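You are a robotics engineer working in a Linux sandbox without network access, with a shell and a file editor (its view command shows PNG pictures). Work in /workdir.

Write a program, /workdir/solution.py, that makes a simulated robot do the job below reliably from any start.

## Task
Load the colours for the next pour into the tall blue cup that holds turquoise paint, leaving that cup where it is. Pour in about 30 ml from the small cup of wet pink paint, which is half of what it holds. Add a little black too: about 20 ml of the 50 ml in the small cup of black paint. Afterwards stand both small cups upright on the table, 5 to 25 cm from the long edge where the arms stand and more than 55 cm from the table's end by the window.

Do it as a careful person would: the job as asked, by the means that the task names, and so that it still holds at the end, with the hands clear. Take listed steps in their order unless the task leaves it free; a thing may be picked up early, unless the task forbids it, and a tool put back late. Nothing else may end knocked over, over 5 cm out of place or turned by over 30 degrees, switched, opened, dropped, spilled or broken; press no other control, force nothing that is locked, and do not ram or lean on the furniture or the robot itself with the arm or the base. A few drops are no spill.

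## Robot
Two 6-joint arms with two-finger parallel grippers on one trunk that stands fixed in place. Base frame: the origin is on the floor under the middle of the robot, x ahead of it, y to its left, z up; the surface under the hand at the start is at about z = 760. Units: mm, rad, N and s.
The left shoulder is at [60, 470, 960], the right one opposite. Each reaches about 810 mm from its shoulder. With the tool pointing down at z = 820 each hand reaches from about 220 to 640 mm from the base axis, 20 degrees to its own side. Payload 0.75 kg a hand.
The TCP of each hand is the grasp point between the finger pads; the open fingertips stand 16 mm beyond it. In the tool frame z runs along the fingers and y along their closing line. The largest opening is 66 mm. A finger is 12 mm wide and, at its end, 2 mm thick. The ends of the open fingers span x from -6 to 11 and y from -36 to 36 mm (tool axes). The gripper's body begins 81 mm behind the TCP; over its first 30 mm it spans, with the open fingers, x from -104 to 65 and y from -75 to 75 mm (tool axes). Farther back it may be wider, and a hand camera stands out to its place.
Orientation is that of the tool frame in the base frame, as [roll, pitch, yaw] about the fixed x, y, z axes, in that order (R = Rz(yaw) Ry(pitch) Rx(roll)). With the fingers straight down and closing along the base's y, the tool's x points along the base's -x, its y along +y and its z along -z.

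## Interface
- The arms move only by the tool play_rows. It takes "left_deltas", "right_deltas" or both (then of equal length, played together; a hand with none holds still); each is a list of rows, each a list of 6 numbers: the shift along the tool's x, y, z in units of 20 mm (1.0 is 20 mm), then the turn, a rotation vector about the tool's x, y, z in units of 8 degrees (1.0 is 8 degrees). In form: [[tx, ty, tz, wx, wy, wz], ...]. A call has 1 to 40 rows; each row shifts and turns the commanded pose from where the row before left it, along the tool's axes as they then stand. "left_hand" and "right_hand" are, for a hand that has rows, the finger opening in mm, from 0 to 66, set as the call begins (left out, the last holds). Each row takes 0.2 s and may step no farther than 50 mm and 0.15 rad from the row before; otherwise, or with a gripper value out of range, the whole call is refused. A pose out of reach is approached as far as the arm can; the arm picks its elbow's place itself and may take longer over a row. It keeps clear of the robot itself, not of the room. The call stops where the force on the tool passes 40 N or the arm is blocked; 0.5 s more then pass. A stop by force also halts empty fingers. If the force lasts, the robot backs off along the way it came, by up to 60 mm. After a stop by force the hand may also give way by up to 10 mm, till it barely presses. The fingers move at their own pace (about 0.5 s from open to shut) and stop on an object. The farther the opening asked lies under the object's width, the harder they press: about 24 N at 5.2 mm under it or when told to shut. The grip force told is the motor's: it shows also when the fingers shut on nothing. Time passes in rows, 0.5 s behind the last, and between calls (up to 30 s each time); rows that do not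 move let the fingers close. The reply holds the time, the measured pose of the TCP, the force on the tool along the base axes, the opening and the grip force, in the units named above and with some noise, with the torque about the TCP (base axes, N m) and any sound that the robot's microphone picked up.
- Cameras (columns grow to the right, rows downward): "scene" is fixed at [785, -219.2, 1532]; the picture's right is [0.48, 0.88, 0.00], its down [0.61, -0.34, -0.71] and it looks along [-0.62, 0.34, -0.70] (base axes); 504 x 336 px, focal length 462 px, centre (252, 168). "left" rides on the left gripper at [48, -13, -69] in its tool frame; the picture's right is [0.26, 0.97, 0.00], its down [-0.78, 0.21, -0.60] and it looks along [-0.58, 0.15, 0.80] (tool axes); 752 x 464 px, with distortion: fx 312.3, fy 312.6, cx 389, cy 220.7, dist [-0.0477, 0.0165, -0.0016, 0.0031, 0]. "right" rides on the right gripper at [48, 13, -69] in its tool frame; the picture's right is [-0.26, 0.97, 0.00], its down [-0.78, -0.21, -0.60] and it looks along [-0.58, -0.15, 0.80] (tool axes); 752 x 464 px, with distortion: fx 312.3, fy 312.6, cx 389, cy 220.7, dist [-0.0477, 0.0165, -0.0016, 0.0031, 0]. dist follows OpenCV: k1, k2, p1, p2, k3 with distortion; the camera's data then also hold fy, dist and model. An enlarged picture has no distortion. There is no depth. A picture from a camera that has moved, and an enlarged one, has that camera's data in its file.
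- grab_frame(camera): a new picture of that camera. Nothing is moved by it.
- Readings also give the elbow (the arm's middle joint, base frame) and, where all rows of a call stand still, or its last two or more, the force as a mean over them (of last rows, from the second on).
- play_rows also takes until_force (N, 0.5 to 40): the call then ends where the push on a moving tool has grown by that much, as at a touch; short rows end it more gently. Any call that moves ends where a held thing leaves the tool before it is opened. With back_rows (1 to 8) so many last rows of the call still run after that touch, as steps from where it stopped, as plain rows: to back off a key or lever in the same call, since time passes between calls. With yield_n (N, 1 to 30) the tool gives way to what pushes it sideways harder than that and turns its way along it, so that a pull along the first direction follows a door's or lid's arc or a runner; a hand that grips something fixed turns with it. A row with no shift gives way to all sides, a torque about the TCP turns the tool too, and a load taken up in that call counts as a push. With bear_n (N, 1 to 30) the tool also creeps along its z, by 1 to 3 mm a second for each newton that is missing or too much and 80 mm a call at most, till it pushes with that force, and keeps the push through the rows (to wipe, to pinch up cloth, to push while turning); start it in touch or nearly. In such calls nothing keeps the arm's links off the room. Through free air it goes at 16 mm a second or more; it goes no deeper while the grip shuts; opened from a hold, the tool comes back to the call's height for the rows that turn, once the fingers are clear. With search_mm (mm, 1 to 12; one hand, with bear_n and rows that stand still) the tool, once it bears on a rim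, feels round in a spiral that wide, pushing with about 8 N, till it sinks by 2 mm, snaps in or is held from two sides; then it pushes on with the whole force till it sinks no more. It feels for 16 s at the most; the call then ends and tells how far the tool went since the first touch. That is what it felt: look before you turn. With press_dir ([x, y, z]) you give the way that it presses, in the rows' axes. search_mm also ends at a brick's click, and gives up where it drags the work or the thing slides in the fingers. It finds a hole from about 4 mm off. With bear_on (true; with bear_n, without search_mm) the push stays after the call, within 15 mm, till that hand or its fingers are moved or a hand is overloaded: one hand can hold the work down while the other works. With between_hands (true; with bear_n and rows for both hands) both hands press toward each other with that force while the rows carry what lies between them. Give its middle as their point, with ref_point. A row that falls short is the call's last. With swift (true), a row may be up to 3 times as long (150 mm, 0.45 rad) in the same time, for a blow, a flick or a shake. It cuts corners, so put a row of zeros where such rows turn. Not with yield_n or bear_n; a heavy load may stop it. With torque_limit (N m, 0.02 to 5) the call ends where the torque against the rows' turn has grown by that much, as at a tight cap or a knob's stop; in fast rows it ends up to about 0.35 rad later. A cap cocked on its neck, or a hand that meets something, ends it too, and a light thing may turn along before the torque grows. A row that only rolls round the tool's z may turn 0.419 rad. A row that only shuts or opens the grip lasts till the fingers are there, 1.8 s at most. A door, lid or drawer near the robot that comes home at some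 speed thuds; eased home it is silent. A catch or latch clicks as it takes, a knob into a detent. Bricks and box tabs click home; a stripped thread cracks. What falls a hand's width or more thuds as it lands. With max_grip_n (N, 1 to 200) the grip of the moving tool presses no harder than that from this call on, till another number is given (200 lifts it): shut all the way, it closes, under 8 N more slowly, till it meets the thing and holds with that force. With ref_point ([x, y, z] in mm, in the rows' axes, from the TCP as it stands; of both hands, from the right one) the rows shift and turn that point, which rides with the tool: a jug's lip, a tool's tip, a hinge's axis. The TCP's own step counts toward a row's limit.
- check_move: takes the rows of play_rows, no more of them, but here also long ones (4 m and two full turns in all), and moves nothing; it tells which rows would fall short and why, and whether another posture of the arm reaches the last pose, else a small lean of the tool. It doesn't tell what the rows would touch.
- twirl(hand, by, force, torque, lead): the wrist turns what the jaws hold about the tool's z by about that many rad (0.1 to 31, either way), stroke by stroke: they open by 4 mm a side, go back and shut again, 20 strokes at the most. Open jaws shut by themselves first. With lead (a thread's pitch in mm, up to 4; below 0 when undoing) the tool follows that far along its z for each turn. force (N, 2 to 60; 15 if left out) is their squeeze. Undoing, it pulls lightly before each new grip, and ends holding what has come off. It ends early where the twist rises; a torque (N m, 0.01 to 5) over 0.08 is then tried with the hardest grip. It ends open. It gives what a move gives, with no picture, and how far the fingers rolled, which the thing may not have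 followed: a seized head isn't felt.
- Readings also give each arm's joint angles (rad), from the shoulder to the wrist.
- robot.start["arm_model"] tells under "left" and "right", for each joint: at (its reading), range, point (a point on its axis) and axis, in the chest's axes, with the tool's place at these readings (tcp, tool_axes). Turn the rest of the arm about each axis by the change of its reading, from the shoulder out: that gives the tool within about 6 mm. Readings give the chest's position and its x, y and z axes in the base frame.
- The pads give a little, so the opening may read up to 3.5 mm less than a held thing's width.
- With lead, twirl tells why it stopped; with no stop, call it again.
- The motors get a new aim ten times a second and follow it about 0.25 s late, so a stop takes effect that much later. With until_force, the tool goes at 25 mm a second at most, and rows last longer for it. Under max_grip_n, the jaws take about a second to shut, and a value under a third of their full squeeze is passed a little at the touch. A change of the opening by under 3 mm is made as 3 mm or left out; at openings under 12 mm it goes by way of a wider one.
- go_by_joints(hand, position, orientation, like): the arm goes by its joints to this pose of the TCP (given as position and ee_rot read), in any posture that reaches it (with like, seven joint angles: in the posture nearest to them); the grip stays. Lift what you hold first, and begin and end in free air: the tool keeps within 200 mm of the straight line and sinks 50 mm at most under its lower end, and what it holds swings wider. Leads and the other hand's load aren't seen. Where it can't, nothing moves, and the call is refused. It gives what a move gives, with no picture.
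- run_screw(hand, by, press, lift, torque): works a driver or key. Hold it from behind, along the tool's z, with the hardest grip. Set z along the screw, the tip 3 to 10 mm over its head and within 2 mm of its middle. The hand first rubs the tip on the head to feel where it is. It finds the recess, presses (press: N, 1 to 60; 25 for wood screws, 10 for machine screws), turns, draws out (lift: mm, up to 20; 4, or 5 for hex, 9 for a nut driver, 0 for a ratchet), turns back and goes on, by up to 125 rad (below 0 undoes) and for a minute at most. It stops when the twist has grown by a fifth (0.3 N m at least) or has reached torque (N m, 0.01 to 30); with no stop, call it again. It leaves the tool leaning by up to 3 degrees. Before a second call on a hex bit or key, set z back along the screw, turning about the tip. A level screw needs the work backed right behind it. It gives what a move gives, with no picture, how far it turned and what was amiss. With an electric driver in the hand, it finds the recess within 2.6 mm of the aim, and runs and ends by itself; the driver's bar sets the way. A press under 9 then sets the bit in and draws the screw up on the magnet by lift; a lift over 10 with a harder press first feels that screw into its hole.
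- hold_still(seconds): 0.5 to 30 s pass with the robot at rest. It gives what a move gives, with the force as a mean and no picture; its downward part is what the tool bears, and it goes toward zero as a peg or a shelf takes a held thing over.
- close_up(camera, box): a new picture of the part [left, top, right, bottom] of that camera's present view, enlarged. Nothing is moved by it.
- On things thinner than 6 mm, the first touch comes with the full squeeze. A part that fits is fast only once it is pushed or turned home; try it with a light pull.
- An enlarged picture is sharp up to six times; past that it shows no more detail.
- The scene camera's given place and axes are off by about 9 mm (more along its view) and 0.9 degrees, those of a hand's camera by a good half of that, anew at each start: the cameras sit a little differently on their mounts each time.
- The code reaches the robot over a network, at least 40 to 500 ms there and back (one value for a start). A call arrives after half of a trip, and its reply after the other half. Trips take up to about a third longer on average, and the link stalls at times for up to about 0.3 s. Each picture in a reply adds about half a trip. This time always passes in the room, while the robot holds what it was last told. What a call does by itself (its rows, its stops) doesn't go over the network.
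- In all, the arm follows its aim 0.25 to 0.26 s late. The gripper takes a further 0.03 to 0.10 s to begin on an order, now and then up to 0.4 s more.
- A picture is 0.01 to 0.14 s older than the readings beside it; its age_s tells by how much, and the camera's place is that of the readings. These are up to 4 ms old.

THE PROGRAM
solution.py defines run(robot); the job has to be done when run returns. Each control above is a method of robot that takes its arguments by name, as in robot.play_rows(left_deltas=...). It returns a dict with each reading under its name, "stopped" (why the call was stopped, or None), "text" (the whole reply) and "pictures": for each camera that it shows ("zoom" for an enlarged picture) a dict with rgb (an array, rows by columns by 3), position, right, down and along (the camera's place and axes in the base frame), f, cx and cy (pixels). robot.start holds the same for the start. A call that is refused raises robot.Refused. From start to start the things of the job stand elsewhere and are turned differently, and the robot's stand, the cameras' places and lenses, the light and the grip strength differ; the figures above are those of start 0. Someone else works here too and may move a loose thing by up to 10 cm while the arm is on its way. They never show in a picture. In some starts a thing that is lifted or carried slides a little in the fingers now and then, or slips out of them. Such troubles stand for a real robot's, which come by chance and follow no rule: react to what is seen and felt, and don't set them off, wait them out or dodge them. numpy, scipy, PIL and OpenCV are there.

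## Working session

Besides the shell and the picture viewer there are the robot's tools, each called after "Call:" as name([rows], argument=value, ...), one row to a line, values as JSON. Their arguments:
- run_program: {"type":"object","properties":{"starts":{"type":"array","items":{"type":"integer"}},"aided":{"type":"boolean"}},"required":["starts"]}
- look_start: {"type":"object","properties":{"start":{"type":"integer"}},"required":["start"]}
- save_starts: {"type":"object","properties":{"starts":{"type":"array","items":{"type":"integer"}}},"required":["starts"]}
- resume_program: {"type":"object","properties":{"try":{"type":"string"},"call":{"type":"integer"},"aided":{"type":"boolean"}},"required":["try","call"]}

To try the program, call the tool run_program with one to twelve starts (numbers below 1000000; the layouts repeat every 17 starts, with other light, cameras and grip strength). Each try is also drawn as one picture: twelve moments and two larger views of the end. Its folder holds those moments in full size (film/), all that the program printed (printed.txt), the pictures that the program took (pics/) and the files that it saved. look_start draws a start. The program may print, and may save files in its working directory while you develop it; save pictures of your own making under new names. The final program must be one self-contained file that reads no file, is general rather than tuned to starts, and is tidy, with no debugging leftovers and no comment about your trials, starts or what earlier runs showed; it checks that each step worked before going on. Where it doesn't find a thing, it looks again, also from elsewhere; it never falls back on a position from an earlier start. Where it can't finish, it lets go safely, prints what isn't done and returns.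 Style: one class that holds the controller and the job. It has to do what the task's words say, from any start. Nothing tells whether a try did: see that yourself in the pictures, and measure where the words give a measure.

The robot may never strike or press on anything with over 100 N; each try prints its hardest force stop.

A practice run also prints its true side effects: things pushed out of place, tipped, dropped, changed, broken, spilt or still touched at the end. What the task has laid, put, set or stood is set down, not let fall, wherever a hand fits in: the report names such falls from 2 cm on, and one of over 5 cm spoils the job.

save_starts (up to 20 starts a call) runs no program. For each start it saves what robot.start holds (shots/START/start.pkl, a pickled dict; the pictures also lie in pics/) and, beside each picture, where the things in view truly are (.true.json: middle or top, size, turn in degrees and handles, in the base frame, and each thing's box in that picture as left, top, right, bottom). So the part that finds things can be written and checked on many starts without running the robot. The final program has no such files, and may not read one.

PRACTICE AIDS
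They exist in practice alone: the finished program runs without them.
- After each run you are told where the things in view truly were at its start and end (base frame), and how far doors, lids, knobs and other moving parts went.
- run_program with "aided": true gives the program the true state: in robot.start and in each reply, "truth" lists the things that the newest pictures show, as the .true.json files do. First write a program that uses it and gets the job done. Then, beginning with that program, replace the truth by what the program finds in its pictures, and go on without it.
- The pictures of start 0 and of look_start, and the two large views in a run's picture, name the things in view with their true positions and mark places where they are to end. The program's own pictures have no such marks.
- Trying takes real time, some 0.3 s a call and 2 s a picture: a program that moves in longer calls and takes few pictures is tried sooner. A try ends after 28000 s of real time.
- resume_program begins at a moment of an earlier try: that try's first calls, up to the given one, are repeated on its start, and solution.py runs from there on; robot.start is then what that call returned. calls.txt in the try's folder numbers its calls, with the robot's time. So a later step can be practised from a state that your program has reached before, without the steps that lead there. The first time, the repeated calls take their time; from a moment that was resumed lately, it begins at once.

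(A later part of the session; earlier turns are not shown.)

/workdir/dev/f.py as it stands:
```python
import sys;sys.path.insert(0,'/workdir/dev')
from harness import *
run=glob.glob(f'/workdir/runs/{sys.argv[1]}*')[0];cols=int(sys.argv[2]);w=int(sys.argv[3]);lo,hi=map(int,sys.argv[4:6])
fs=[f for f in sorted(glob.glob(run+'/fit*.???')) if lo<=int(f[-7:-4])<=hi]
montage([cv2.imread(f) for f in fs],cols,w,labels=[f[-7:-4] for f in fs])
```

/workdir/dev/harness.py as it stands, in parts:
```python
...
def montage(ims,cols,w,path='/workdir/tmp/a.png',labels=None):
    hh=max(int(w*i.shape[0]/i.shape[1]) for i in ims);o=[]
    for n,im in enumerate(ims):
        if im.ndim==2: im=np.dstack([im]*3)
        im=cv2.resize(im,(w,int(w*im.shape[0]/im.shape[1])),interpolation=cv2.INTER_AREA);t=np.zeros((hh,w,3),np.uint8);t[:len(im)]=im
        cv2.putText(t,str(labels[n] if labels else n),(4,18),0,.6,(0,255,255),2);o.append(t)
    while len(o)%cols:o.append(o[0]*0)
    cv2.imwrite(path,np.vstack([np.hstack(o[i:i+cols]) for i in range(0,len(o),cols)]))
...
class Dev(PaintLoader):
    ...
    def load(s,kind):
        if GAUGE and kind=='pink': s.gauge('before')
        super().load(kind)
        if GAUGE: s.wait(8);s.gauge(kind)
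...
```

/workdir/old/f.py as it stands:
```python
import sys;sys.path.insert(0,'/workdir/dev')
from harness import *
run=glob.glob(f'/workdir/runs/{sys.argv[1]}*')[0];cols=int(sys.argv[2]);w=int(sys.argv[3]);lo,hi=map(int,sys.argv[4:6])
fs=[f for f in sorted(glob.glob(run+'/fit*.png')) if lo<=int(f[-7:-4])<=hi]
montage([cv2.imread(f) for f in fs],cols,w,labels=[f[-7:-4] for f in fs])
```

```bash
cd /workdir; grep -v " scene " runs/011_start0/printed.txt | cut -c1-190; echo; grep -v " scene " runs/011_start1/printed.txt | head -48| cut -c1-190; python dev/f.py 011_start1 5 380 0 110
```

```text
14 21.9 survey -766.50 [  0. 180.] [253.6  68.8] [-61.1 366. ] [-195.3   71.2]
21 33.5 plan pink left 1 [-112.5 -115.     0. ]
23 37.5 high 0.98 [ 16.1 -19.4   0. ]
25 39.7 low 0.98 [ 20.6 -17.1   0. ]
27 42.2 standing ml 55.1 sure 0.70 [1.   0.98] moved [-3.5  0.7 -1.7] lean [-1.6  2.4] ov 0.001 -0.003 w 65.9 F 0.1 true tilt 0 err [ 4.  -3.8  7.4]
30 46.5 at cup [ 2.6 -0.7  0.8] 1.00
31 46.5 open ml 60.0 sure 0.78 [0.98 1.  ] moved [-0.17  0.27 -0.03] lean [0.7  0.05] ov 0.003 0.003 w 65.9 F 0.0 true tilt 0 err [ 5.6 -1.7  6.5]
32 50.4 shut 51.90 8.90
33 50.4 held ml 58.9 sure 0.87 [0.93 1.  ] moved [-0.47  1.26 -1.48] lean [-1.8 -2.3] ov 0.021 0.028 w 51.9 F 8.9 true tilt 0 err [ 6.  -2.2  5.1]
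35 52.9 held ml 59.1 sure 0.84 [0.95 1.  ] moved [ 0.21  0.53 -0.01] lean [-1.1  -1.52] ov 0.023 0.027 w 51.9 F 8.9 true tilt 0 err [ 5.8 -2.   5.4]
37 56.8 held ml 58.7 sure 0.83 [0.95 1.  ] moved [ 0.28 -0.7   0.18] lean [-1.5 -2.6] ov 0.021 0.028 w 51.9 F 9.3 true tilt 1 err [ 3.6 -2.1  6. ]
38 56.8 pour plan 1.12 [-112.5 -115.   -15. ]
41 64.1 arc 0.42 0.43
41 64.1 blue [-8.6  5.9 -1.7] err [2.4 1.2 4.8]
43 66.6 held ml 57.2 sure 0.75 [0.94 0.98] moved [0.3 1.5 2.1] lean [0.95 1.22] ov 0.028 0.029 w 51.0 F 9.5 true tilt 0 err [3.3 2.7 7.4]
44 70.5 lip err [-0.15  0.5  -0.73]
45 70.5 before [-0.58 -0.69  0.04] 0.91
48 77.1 tilt 54.5 read 54.6 true 54 pos [-2.2  0.3 -2.6] off blue [-1.9  4.5 -6.9]
51 82.4 held ml 41.6 sure 0.74 [0.92 1.  ] moved [-0.57 -1.12  0.24] lean [-2.2 -1.2] ov 0.024 0.026 w 51.0 F 9.0 true tilt 2 err [3.7 2.4 7.4]
51 82.4 round pink poured 17.06 extra -2.00
53 86.0 arc 0.33 0.34
53 86.0 blue [0.36 0.54 0.22] err [2.8 1.7 5.1]
55 88.5 held ml 38.3 sure 0.75 [0.93 0.99] moved [0.07 0.57 0.07] lean [-2.1 -0.8] ov 0.024 0.027 w 51.0 F 8.9 true tilt 2 err [3.8 1.9 7.9]
56 93.0 lip err [-0.24  0.45  1.97]
57 93.0 before [ 0.06 -0.89 -0.26] 0.97
60 98.4 tilt 59.5 read 59.4 true 59 pos [-1.8  1.  -4.5] off blue [-3.1  4.6 -6.6]
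63 104.1 held ml 29.4 sure 0.71 [0.93 0.94] moved [ 0.15 -0.11  0.1 ] lean [-1.6  -0.85] ov 0.025 0.024 w 50.8 F 8.8 true tilt 2 err [3.5 1.9 7.1]
63 104.1 round pink poured 29.25 extra 3.00
63 104.1 place 2.38 [1020.  105.] -115.22
66 111.5 held ml 32.1 sure 0.85 [0.94 1.  ] moved [ 0.1 -0.2  4.4] lean [-1.56 -1.46] ov 0.026 0.026 w 50.2 F 8.7 true tilt 2 err [ 5.2 -1.1  5.9]
67 116.9 down [ 1.2 -1.4 -6.6] [-10.4, 1.6, 8.8] 48.90
68 118.5 down [ 1.3 -1.  -9.9] [-2.5, -0.1, 10.9] 48.50
72 123.9 standing ml 32.8 sure 0.86 [0.97 1.  ] moved [ 2.6  0.5 14.3] lean [-1.07 -0.63] ov -0.003 -0.003 w 65.9 F 0.1 true tilt 0 err [ 7.2 -2.1  6.5]
81 145.8 plan black left 1 [-90. -90. -15.]
83 150.7 high 1.05 [-14.  -4.   0.]
85 153.1 low 1.05 [-10.  -4.   0.]
87 155.9 standing ml 43.5 sure 0.97 [1.   0.98] moved [-1.4  6.6 -0.1] lean [-6.   3.9] ov -0.007 -0.005 w 65.9 F 0.1 true tilt 0 err [4.  0.8 7.3]
90 160.2 at cup [ 0.6  4.9 -1.8] 0.83
92 161.5 at cup [-1.8 -1.  -2.3] 0.97
93 161.5 open ml 49.1 sure 0.82 [0.96 0.85] moved [ 0.33 -0.08 -0.05] lean [ 1.26 -0.05] ov -0.007 -0.012 w 65.9 F 0.1 true tilt 0 err [7.8 2.  7.3]
94 165.3 shut 45.80 8.10
95 165.3 held ml 46.9 sure 0.84 [0.92 0.89] moved [ 3.5 -0.7 -0.6] lean [10.3  4.5] ov 0.042 0.004 w 45.8 F 8.1 true tilt 0 err [6.9 3.3 6.8]
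97 167.9 held ml 49.7 sure 0.90 [0.98 0.38] moved [0.34 0.14 0.3 ] lean [ 2.2 -0.4] ov 0.048 0.079 w 45.8 F 8.7 true tilt 10 err [9.2 4.  7.7]
99 171.9 held ml 48.6 sure 0.92 [0.96 0.37] moved [1.04 0.1  1.06] lean [6.1 0.1] ov 0.065 0.075 w 45.8 F 8.6 true tilt 10 err [7.  6.3 8.6]
100 171.9 pour plan 1.10 [ -90.3 -100.     0. ]
103 179.2 arc 0.18 0.19
103 179.2 blue [ 4.9 10.2 -0.2] err [8.1 9.1 7.6]
105 181.7 held ml 47.1 sure 0.69 [0.98 0.73] moved [-3.9 -2.7  3.1] lean [-8.7 -5.1] ov 0.010 0.026 w 44.7 F 8.1 true tilt 9 err [7.3 2.1 8.8]
106 185.8 lip err [-0.12  0.35 -0.93]
107 185.8 before [0.24 0.07 0.13] 1.00
110 192.2 tilt 50.1 read 50.4 true 48 pos [-0.12 -0.11 -0.83] off blue [-7.9 -7.6 -5.7]
113 197.3 held ml 36.2 sure 0.70 [0.95 0.89] moved [2.1 2.1 0.4] lean [8.7 5.2] ov 0.042 0.018 w 44.5 F 8.0 true tilt 5 err [5.1 2.7 8.6]
113 197.3 round black poured 12.46 extra -2.00
115 201.1 arc 0.25 0.28
115 201.1 blue [-0.2 -0.6 -2.7] err [8.  8.5 5. ]
117 203.6 held ml 36.6 sure 0.62 [0.9  0.85] moved [ 0.6  -0.15  0.72] lean [0.51 0.45] ov 0.050 0.023 w 44.5 F 8.3 true tilt 9 err [ 5.4  3.5 10.3]
118 208.2 lip err [-0.14  0.76 -0.58]
119 208.2 before [ 0.2  2.4 -0.5] 0.92
122 213.6 tilt 55.1 read 55.2 true 45 pos [ 1.07 -0.98 -0.72] off blue [-8.8 -6.9 -2.4]
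125 219.0 held ml 37.0 sure 0.64 [0.91 0.79] moved [-1.88 -1.15 -1.03] lean [-4.7 -1.6] ov 0.024 0.022 w 44.5 F 8.2 true tilt 10 err [6.8 2.4 8.5]
125 219.0 round black poured 11.62 extra 3.00
127 222.6 arc 0.31 0.31
127 222.6 blue [-0.01 -0.23 -0.2 ] err [7.9 8.3 4.8]
129 225.1 held ml 37.0 sure 0.77 [0.91 0.93] moved [0.29 0.35 0.45] lean [-2.6 -0.9] ov 0.030 0.018 w 44.5 F 8.2 true tilt 10 err [6.1 4.  8.9]
130 229.9 lip err [ 0.65  0.97 -0.78]
131 229.9 before [ 0.47  1.54 -1.5 ] 0.86
134 235.4 tilt 60.1 read 60.0 true 50 pos [ 0.36 -1.28  0.15] off blue [-8.6 -5.  -1.7]
137 241.1 held ml 33.4 sure 0.66 [0.89 0.84] moved [-0.01 -0.16 -0.24] lean [-3.4 -1.8] ov 0.029 0.022 w 44.5 F 8.5 true tilt 9 err [6.5 3.5 8.4]
137 241.1 round black poured 15.22 extra 8.00
139 244.8 arc 0.28 0.28
139 244.8 blue [ 0.15  0.31 -0.17] err [8.1 8.6 4.6]
141 247.3 held ml 32.9 sure 0.70 [0.88 0.89] moved [0.59 0.78 0.03] lean [-1.51 -1.05] ov 0.035 0.022 w 44.5 F 7.9 true tilt 9 err [6.2 4.  9.3]
142 252.4 lip err [ 0.68  0.47 -1.18]
143 252.4 before [-0.02 -0.67 -0.16] 0.98
146 257.5 tilt 63.0 read 62.9 true 53 pos [ 0.88 -0.38 -0.28] off blue [-8.2 -5.7 -2.9]
149 263.2 held ml 29.8 sure 0.71 [0.83 0.91] moved [-0.65 -0.63  0.12] lean [-3.4 -1.2] ov 0.030 0.020 w 44.5 F 8.3 true tilt 9 err [6.8 2.9 8.6]
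149 263.2 round black poured 18.77 extra 10.96
149 263.2 place 2.10 [1120.  195.] -85.06
152 271.5 held ml 29.6 sure 0.59 [0.97 0.86] moved [-2.7  0.   5.5] lean [-1.4  -0.53] ov 0.038 0.024 w 43.0 F 9.1 true tilt 8 err [6.6 2.3 7.1]
153 276.7 down [ 4.3 -1.5  0.5] [-14.0, -4.7, 17.8] 42.80
157 282.3 standing ml 34.6 sure 0.84 [0.93 1.  ] moved [ 3.8  0.6 -1.8] lean [11.6 -0.6] ov 0.033 0.001 w 65.7 F 0.1 true tilt 0 err [9.7 3.7 2. ]
{'pink': np.float64(29.247394001807272), 'black': np.float64(18.768327991677864)} [np.True_, np.True_]

14 22.4 survey -772.50 [  0. 240.] [ 99.7 109. ] [-92.7 384.4] [-134.3  143.7]
21 35.1 plan pink left 1 [-90. -90. -45.]
23 37.2 high 0.96 [11.6 18.3  0. ]
25 39.5 low 0.95 [13.9 16.1  0. ]
27 42.1 standing ml 57.9 sure 0.73 [0.99 1.  ] moved [ 1.3  2.8 -1.7] lean [-1.4  2.4] ov -0.005 -0.007 w 66.0 F 0.0 true tilt 0 err [-3.  -0.7 -1.8]
30 46.6 at cup [3.9 0.9 1.3] 0.96
32 48.0 at cup [ 0.11 -0.77 -1.27] 0.91
33 48.0 open ml 60.5 sure 0.78 [0.85 1.  ] moved [ 0.24 -0.08  0.14] lean [ 0.56 -0.3 ] ov -0.006 -0.002 w 66.0 F 0.1 true tilt 0 err [-2.4 -1.2 -1.8]
34 51.8 shut 52.10 8.00
35 51.8 held ml 58.6 sure 0.69 [0.85 1.  ] moved [ 2.7 -0.3 -0.7] lean [6.5 2.2] ov 0.036 0.019 w 52.1 F 8.0 true tilt 0 err [-2.9 -0.4 -2.7]
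37 54.5 held ml 60.7 sure 0.79 [0.87 0.55] moved [-2.6 -3.6  1.6] lean [ -7.9 -11.8] ov -0.013 0.063 w 52.1 F 8.2 true tilt 6 err [-1.5 -1.4 -2.2]
39 58.8 held ml 61.2 sure 0.70 [0.99 0.38] moved [-0.5 -1.9  2.3] lean [-1.9 -8. ] ov -0.052 -0.047 w 52.1 F 7.9 true tilt 10 err [ 2.5 -1.9  0.4]
40 58.8 pour plan 0.83 [-90.4 -60.  120. ]
43 66.7 arc 0.04 0.16
43 66.7 blue None
Trying again, as the blue cup isn't under the hand.
45 70.4 place 2.39 [880. 135.] -60.29
48 76.4 held ml 55.4 sure 0.48 [0.93 0.91] moved [ 2.7  6.  -0.7] lean [-2.7 21.7] ov 0.037 0.026 w 51.1 F 8.3 true tilt 20 err [-2.8 -0.8 -1.7]
49 81.3 down [ 1.  -2.5 -2.6] [-6.0, 3.5, 9.5] 50.30
53 87.1 standing ml 53.3 sure 0.71 [0.98 0.98] moved [-1.7  1.8  3.3] lean [-3.6 -1.9] ov -0.011 -0.023 w 66.0 F 0.0 true tilt 0 err [-0.81 -1.35 -1.7 ]
56 91.4 plan pink left 1 [-90. -90. -45.]
58 93.5 high 0.97 [-3.9  0.6  0. ]
60 95.9 low 0.96 [-1.57 -1.57  0.  ]
62 98.5 standing ml 50.6 sure 0.72 [0.98 0.98] moved [ 0.3  1.9 -2.5] lean [-5.   2.5] ov -0.013 -0.020 w 66.0 F 0.0 true tilt 0 err [-2.7 -1.7 -2.4]
65 103.0 at cup [3.2 5.1 2.1] 0.93
67 104.6 at cup [ 1.7 -1.9 -2.6] 0.89
68 104.6 open ml 58.5 sure 0.76 [0.81 0.97] moved [2.1 1.1 0. ] lean [5.2 1.9] ov -0.001 0.002 w 66.0 F 0.0 true tilt 0 err [-2.5 -0.9 -2.3]
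69 108.3 shut 51.70 8.20
70 108.3 held ml 52.1 sure 0.77 [0.84 1.  ] moved [5.7 5.4 1.6] lean [15.2  5.8] ov 0.063 0.002 w 51.7 F 8.2 true tilt 0 err [-3.1  0.5 -1.6]
72 110.8 held ml 56.3 sure 0.67 [0.77 0.99] moved [-5.6 -4.  -1.1] lean [-14.6  -8.8] ov -0.006 0.009 w 51.7 F 8.1 true tilt 16 err [-3.8 -2.1 -4.9]
74 115.6 held ml 50.5 sure 0.64 [0.91 0.81] moved [4.3 2.5 5.1] lean [15.5  7.3] ov 0.067 -0.005 w 50.6 F 9.0 true tilt 4 err [-1.93  0.64  0.23]
75 115.6 pour plan 1.15 [-91.4 -90.  -30. ]
78 122.6 arc 0.10 0.12
78 122.6 blue None
Trying again, as the blue cup isn't under the hand.
80 126.3 place 2.40 [880. 135.] -90.35
83 131.8 held ml 57.4 sure 0.70 [0.8  0.97] moved [-6.6 -2.9 -0.7] lean [-12.7  -5.6] ov -0.011 0.009 w 50.1 F 8.3 true tilt 14 err [-3.9 -2.  -4.5]
84 136.4 down [ 1.1 -2.  -2.4] [-10.3, 6.8, 10.5] 50.10
88 142.8 standing ml 53.3 sure 0.71 [1.   0.98] moved [-3.7  1.6  0.9] lean [ 0.98 -0.06] ov -0.015 -0.018 w 65.9 F 0.1 true tilt 0 err [-1.8  2.9 -4.3]
91 147.1 plan pink left 1 [-90. -85. -45.]
93 148.9 high 0.97 [-3.9  0.6  0. ]
95 151.2 low 0.97 [-1.57 -1.57  0.  ]
97 153.8 standing ml 52.5 sure 0.73 [0.99 0.96] moved [ 0.7  2.  -2.3] lean [-4.1  1.8] ov -0.012 -0.016 w 65.9 F 0.2 true tilt 0 err [-3.1 -1.9 -2.1]
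100 158.3 at cup [3.6 4.3 0.5] 0.91
102 159.9 at cup [-0.42 -0.69 -0.64] 0.96
103 159.9 open ml 58.2 sure 0.76 [0.89 0.98] moved [ 0.65 -0.12  0.21] lean [ 2.2 -0.5] ov -0.013 -0.005 w 65.9 F 0.1 true tilt 0 err [-2.8 -1.2 -2.6]
104 163.7 shut 51.00 7.90
105 163.7 held ml 55.1 sure 0.74 [0.94 0.96] moved [ 3.   0.5 -0. ] lean [8.6 1.8] ov 0.033 0.011 w 51.0 F 7.9 true tilt 0 err [-2.4 -0.2 -2.9]
```

View /workdir/tmp/a.png

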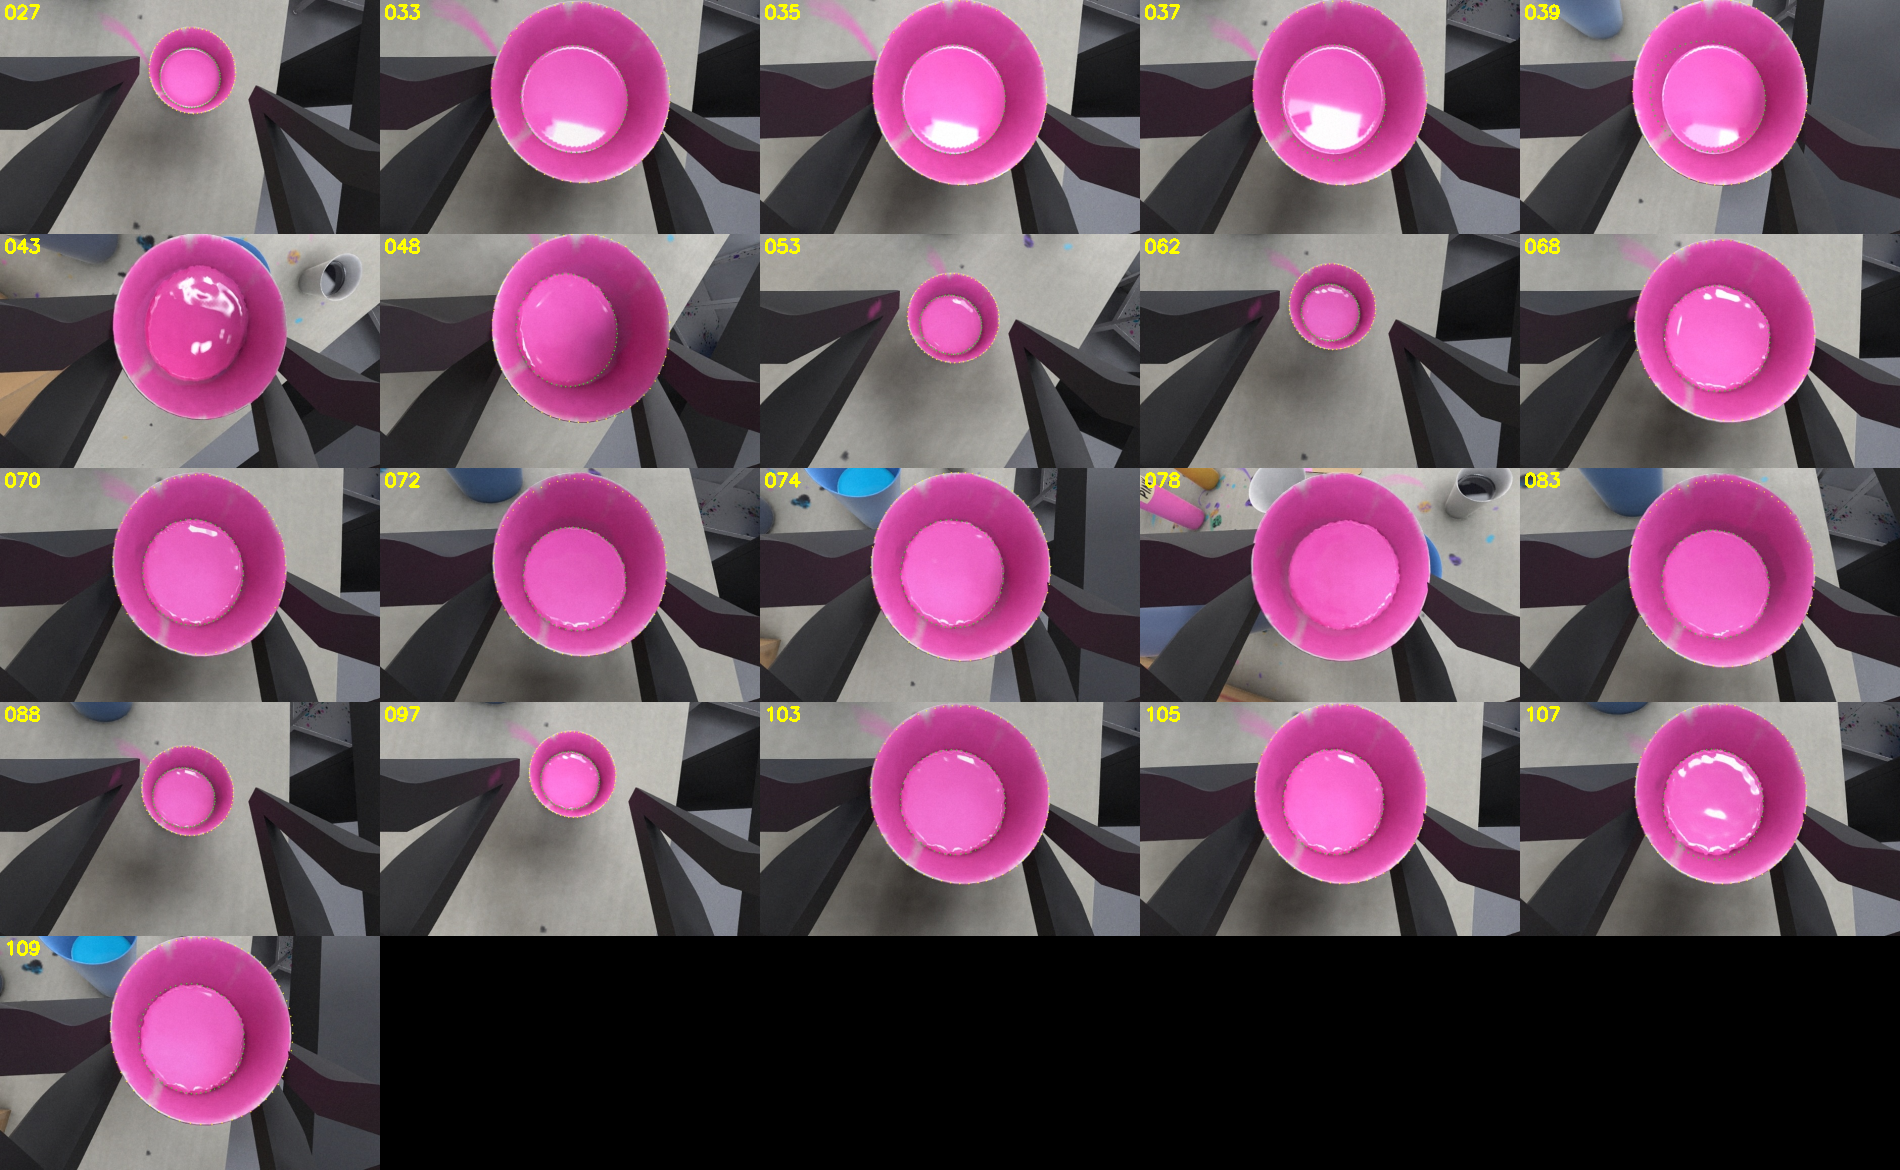

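```bash
cd /workdir; grep -v " scene " runs/011_start3/printed.txt | grep -n -i -E "shut|down|place|Trying|round|plan|held" | cut -c1-170 | head -70; python - <<'E'
import sys;sys.path.insert(0,'/workdir/dev')
from harness import *
def items(f):
    f=open(f,'rb')
    while True:
        try: yield pickle.load(f)
        except EOFError: return
ims=[];lab=[]
for s in (0,3,1):
    for tag,z,rim in items(f'/workdir/runs/011_start{s}/blue.pkl'):
        ims.append(z.image[...,::-1].astype(np.uint8));lab.append(f'{s} {tag}');print(z.image.shape,z.focal,z.lens)
montage(ims,3,600,labels=lab)
E
```

```text
2:21 37.6 plan pink left 1 [ -82.5 -100.     0. ]
8:32 56.5 shut 51.30 8.40
9:33 56.5 held ml 57.9 sure 0.82 [0.95 1.  ] moved [ 2.5  4.  -0.8] lean [4.4 2.5] ov 0.033 0.023 w 51.3 F 8.4 true tilt 0 err [-6.9 -4.3 -3.7]
10:35 59.3 held ml 58.5 sure 0.79 [0.93 1.  ] moved [-1.93 -1.32 -0.03] lean [-6.8 -4.8] ov 0.015 0.029 w 51.3 F 8.4 true tilt 5 err [-6.5 -7.2 -4.6]
11:37 63.5 held ml 58.2 sure 0.73 [0.9 1. ] moved [ 0.17 -0.09  0.09] lean [-6.3 -5.2] ov 0.012 0.030 w 51.3 F 8.5 true tilt 5 err [-4.4 -4.9 -5.9]
12:38 63.5 pour plan 1.20 [-82.7 -85.    0. ]
15:43 72.9 held ml 55.5 sure 0.75 [0.96 1.  ] moved [ 1.38  0.91 -0.17] lean [-1.37 -1.01] ov 0.025 0.026 w 51.3 F 8.5 true tilt 6 err [-5.8 -3.6 -6.4]
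19:51 89.8 held ml 44.8 sure 0.75 [0.98 1.  ] moved [-0.28 -0.17 -0.24] lean [-2.2 -1.8] ov 0.020 0.025 w 51.3 F 8.2 true tilt 5 err [-5.2 -4.3 -5.5]
20:51 89.8 round pink poured 13.38 extra -2.00
23:55 96.4 held ml 45.2 sure 0.78 [0.97 1.  ] moved [-0.07 -0.02  0.13] lean [-2.3 -2. ] ov 0.020 0.028 w 51.3 F 8.0 true tilt 5 err [-5.6 -3.7 -5.9]
27:63 113.8 held ml 37.0 sure 0.73 [0.95 1.  ] moved [-0.07  0.18 -0.2 ] lean [-2.1 -2. ] ov 0.019 0.024 w 51.3 F 8.1 true tilt 5 err [-5.4 -3.4 -6. ]
28:63 113.8 round pink poured 21.21 extra 3.00
31:67 120.3 held ml 36.2 sure 0.79 [0.97 0.96] moved [0.15 0.08 0.22] lean [-2.2 -1.5] ov 0.022 0.026 w 51.1 F 8.5 true tilt 5 err [-4.9 -4.  -6.4]
35:75 137.6 held ml 24.6 sure 0.77 [0.91 0.97] moved [-0.8  -0.45 -0.6 ] lean [-4.2 -1.8] ov 0.017 0.032 w 51.1 F 8.7 true tilt 5 err [-5.7 -4.  -5.5]
36:75 137.6 round pink poured 33.57 extra 7.50
37:75 137.6 place 2.38 [920. 195.] -84.88
38:78 144.1 held ml 26.4 sure 0.90 [0.95 0.99] moved [ 0.39  0.09 -0.04] lean [-2.5 -1.5] ov 0.021 0.047 w 51.1 F 8.4 true tilt 5 err [-7.1 -4.4 -4.5]
39:79 148.5 down [ 3.2 -1.  -3.2] [-8.4, 0.0, 10.9] 50.80
41:92 179.1 plan black left 1 [ -97.5 -100.     0. ]
48:105 201.4 shut 45.30 8.70
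49:106 201.4 held ml 46.3 sure 0.91 [0.96 0.91] moved [2.3 0.6 1.2] lean [ 5.9 -1.5] ov 0.022 0.006 w 45.3 F 8.7 true tilt 0 err [-9.3 -2.5 -4.1]
50:108 203.8 held ml 48.7 sure 0.93 [0.95 0.8 ] moved [-0.48 -0.54  0.06] lean [-2.4 -1.1] ov 0.017 0.029 w 45.3 F 8.4 true tilt 6 err [-9.4 -3.4 -4.9]
51:110 208.1 held ml 48.3 sure 0.95 [0.94 0.79] moved [0.17 0.5  0.32] lean [-2.3 -1.4] ov 0.020 0.025 w 45.3 F 9.0 true tilt 6 err [-6.7 -3.3 -5.6]
52:111 208.1 pour plan 1.20 [ -97.3 -100.     0. ]
55:Trying again, as the blue cup isn't under the hand.
56:116 219.9 place 1.99 [1020.  105.] -99.99
57:119 226.8 held ml 49.7 sure 0.76 [0.89 0.96] moved [-1.5 -1.4 -2.6] lean [-5.  -1.9] ov -0.007 0.019 w 45.3 F 8.8 true tilt 6 err [-8.1 -3.1 -4.3]
58:120 231.6 down [ 3.4 -1.1 -4.6] [-9.7, -1.5, 10.3] 44.40
59:121 233.9 down [  4.    0.3 -11.5] [-7.4, -1.8, 11.8] 42.30
60:122 236.3 down [  2.9   0.3 -15.5] [-10.7, -1.3, 14.5] 40.90
62:129 251.7 plan black left 1 [ -97.5 -100.     0. ]
69:143 271.9 shut 46.50 8.60
70:144 271.9 held ml 47.7 sure 0.85 [0.94 0.98] moved [-1.85 -1.91 -1.38] lean [-2.3 -2.5] ov -0.006 0.022 w 46.5 F 8.6 true tilt 0 err [-6.8 -4.1 -4.4]
71:146 274.5 held ml 43.8 sure 0.86 [0.98 0.84] moved [2.8 2.2 2.5] lean [12.8  5.9] ov 0.040 0.011 w 46.5 F 9.0 true tilt 3 err [-7.6 -0.8 -1.9]
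72:148 279.0 held ml 49.6 sure 0.83 [0.95 0.97] moved [-1.83 -1.08 -0.  ] lean [-10.3  -3. ] ov 0.019 0.034 w 46.5 F 8.9 true tilt 12 err [-6.9 -4.4 -4.5]
73:149 279.0 pour plan 1.20 [-97.7 -95.    0. ]
76:154 289.6 held ml 47.8 sure 0.79 [0.98 0.92] moved [ 1.    0.02 -0.2 ] lean [-5.1 -3.3] ov 0.027 0.023 w 46.5 F 8.7 true tilt 11 err [-7.5 -3.8 -6.4]
80:162 306.2 held ml 45.5 sure 0.74 [0.96 0.95] moved [ 0.06  0.26 -0.18] lean [-4.1 -3. ] ov 0.027 0.022 w 46.5 F 8.1 true tilt 11 err [-7.5 -3.6 -6.1]
81:162 306.2 round black poured 2.81 extra -2.00
84:166 312.7 held ml 45.0 sure 0.69 [0.96 0.84] moved [-0.11 -0.04  0.31] lean [-5.  -3.1] ov 0.026 0.019 w 46.5 F 8.8 true tilt 11 err [-7.1 -3.1 -6.2]
88:174 329.5 held ml 40.6 sure 0.67 [0.87 0.86] moved [0.33 0.09 0.08] lean [-3.8 -3.5] ov 0.033 0.019 w 46.5 F 9.3 true tilt 11 err [-7.  -3.4 -5.5]
89:174 329.5 round black poured 7.77 extra 3.00
92:178 336.0 held ml 40.5 sure 0.68 [0.95 0.84] moved [-0.43 -0.56 -0.33] lean [-6.5 -4.4] ov 0.021 0.028 w 46.5 F 8.9 true tilt 11 err [-6.5 -3.5 -6.2]
96:186 353.3 held ml 34.8 sure 0.62 [0.95 0.78] moved [-0.13  0.    0.18] lean [-6.5 -4.6] ov 0.019 0.027 w 46.2 F 8.7 true tilt 11 err [-7.1 -3.7 -5.4]
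97:186 353.3 round black poured 13.50 extra 8.00
100:190 359.8 held ml 33.5 sure 0.78 [0.7  0.97] moved [8.1 1.  1.8] lean [13.3 -3.3] ov 0.065 0.006 w 46.2 F 8.8 true tilt 12 err [-6.8 -3.1 -5.4]
104:198 377.6 held ml 38.3 sure 0.64 [0.79 0.8 ] moved [-2.2 -2.   0. ] lean [-3.  -3.6] ov 0.053 0.023 w 46.2 F 8.1 true tilt 24 err [-9.3 -2.8 -5.4]
105:198 377.6 round black poured 10.00 extra 12.53
108:202 384.2 held ml 37.0 sure 0.66 [0.82 0.78] moved [-1.9 -2.8 -2.6] lean [-7.8 -7.4] ov -0.022 0.046 w 46.2 F 8.4 true tilt 22 err [-7.2 -4.6 -8.9]
112:210 402.3 held ml 25.5 sure 0.63 [0.81 0.85] moved [1.58 0.69 1.56] lean [1.  2.5] ov 0.019 0.049 w 46.2 F 8.7 true tilt 18 err [-7.7 -4.1 -7.1]
113:210 402.3 round black poured 22.80 extra 17.53
114:210 402.3 place 2.40 [1020.  105.] -95.06
115:213 410.0 held ml 27.7 sure 0.70 [0.84 0.95] moved [ 0.37  0.04 -0.01] lean [3.1 3.4] ov 0.036 0.016 w 46.2 F 8.5 true tilt 17 err [-8.4 -2.9 -3.1]
116:Trying again, as the left hand didn't get there: stopped in row 14 (left hand): the force on the tool passed its limit at 40 N (the readings are from after the stop);
117:215 418.2 place 2.40 [1020.  105.] -94.62
118:218 422.5 held ml 27.1 sure 0.83 [0.91 0.94] moved [ 0.51 -0.43  0.3 ] lean [3.  6.1] ov 0.031 0.028 w 46.0 F 9.1 true tilt 17 err [-8.9 -3.9 -4.2]
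119:Trying again, as the left hand didn't get there: stopped in row 15 (left hand): the force on the tool passed its limit at 40 N (the readings are from after the stop);
120:220 431.1 place 2.40 [1020.  105.] -94.17
121:223 435.3 held ml 34.5 sure 0.70 [0.84 0.78] moved [-4.2  2.2  2.7] lean [0.1 3.9] ov 0.013 -0.002 w 46.0 F 8.4 true tilt 17 err [-4.4 -0.8 -3.1]
122:Trying again, as the left hand didn't get there: stopped in row 17 (left hand): the force on the tool passed its limit at 40 N (the readings are from after the stop);
123:225 444.1 place 2.40 [1020.  105.] -93.10
124:228 448.4 held ml 26.5 sure 0.82 [0.87 0.99] moved [ 3.5 -0.7 -1.6] lean [2.  6.1] ov 0.032 0.024 w 46.0 F 8.9 true tilt 14 err [-8.7 -3.5 -3.9]
125:Trying again, as the left hand didn't get there: stopped in row 15 (left hand): the force on the tool passed its limit at 40 N (the readings are from after the stop);
127:230 456.9 place 2.40 [1020.  105.] -91.41
128:233 461.1 held ml 26.1 sure 0.80 [0.87 0.98] moved [ 2.8  0.5 -0.4] lean [ 3.9 -0.5] ov 0.013 0.037 w 46.0 F 8.7 true tilt 14 err [-8.1 -6.3 -4.4]
154:    self.put_down(grip)
156:  File "/workdir/dev/core.py", line 1121, in put_down
(459, 752, 3) [537.7 537.7] None
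(459, 752, 3) [506.2 506.2] None
(459, 752, 3) [513.9 513.9] None
(459, 752, 3) [553.2 553.2] None
(459, 752, 3) [547.3 547.3] None
(459, 752, 3) [499.2 499.2] None
```

View /workdir/tmp/a.png

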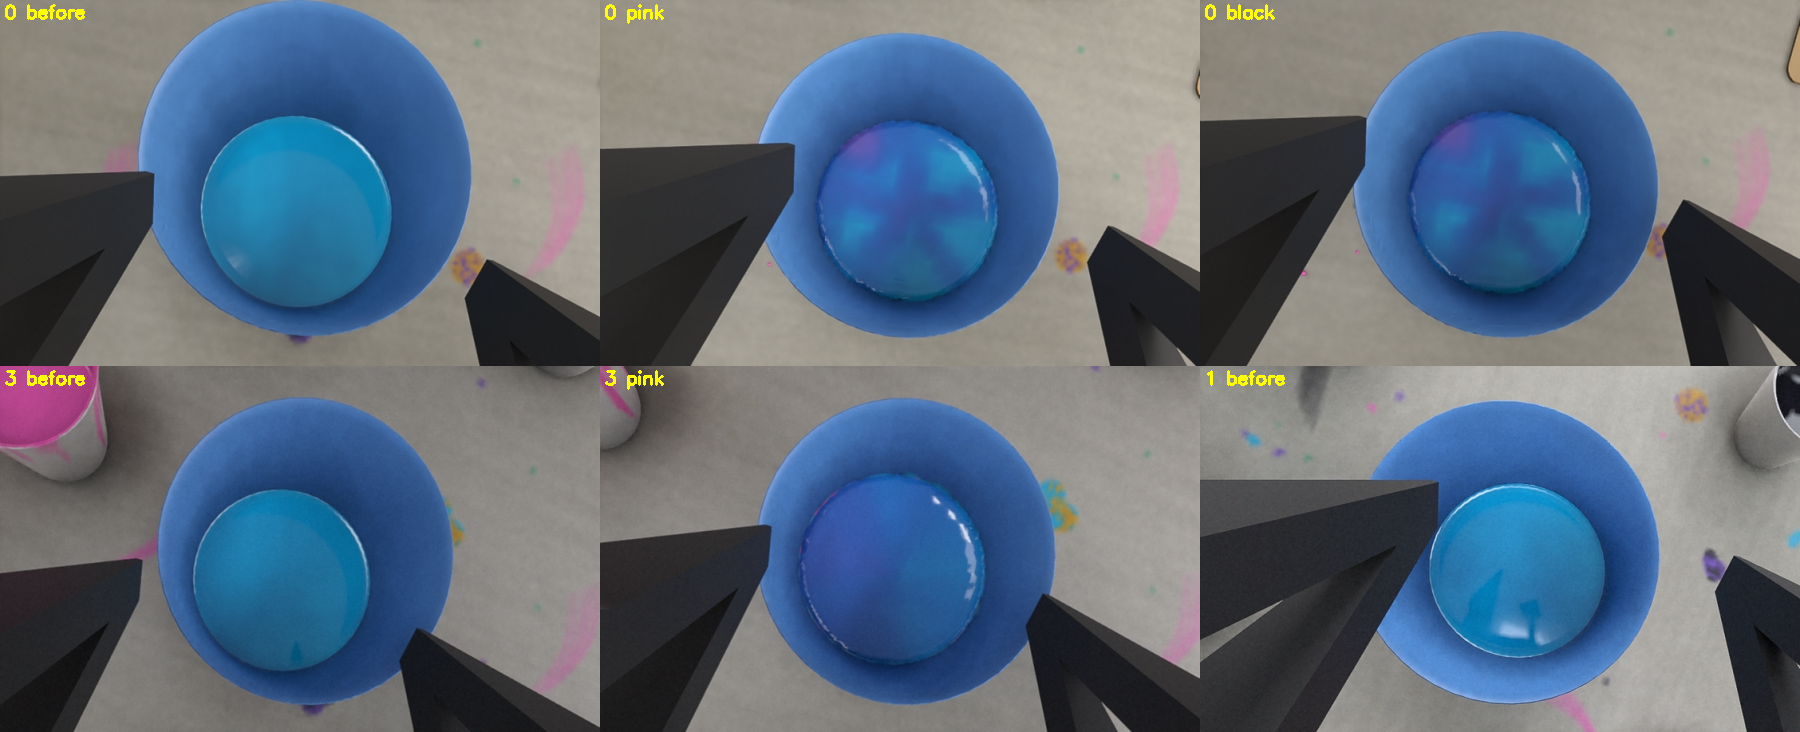

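```bash
cd /workdir; python dev/f.py 011_start0 5 380 90 170; cp tmp/a.png tmp/b.png; sed -n 150,170p runs/011_start0/calls.txt | cut -c1-150
```

```text
150 268.9 s play_rows
151 271.5 s play_rows
152 271.6 s grab_frame
153 276.7 s play_rows
154 278.3 s play_rows
155 279.9 s play_rows
156 282.3 s play_rows
157 282.4 s grab_frame
158 284.4 s play_rows
159 286.4 s play_rows
160 295.0 s hold_still
161 298.3 s go_by_joints
162 301.5 s play_rows
163 301.6 s grab_frame
164 301.9 s close_up
165 304.4 s play_rows
166 306.7 s go_by_joints
167 306.8 s grab_frame
```

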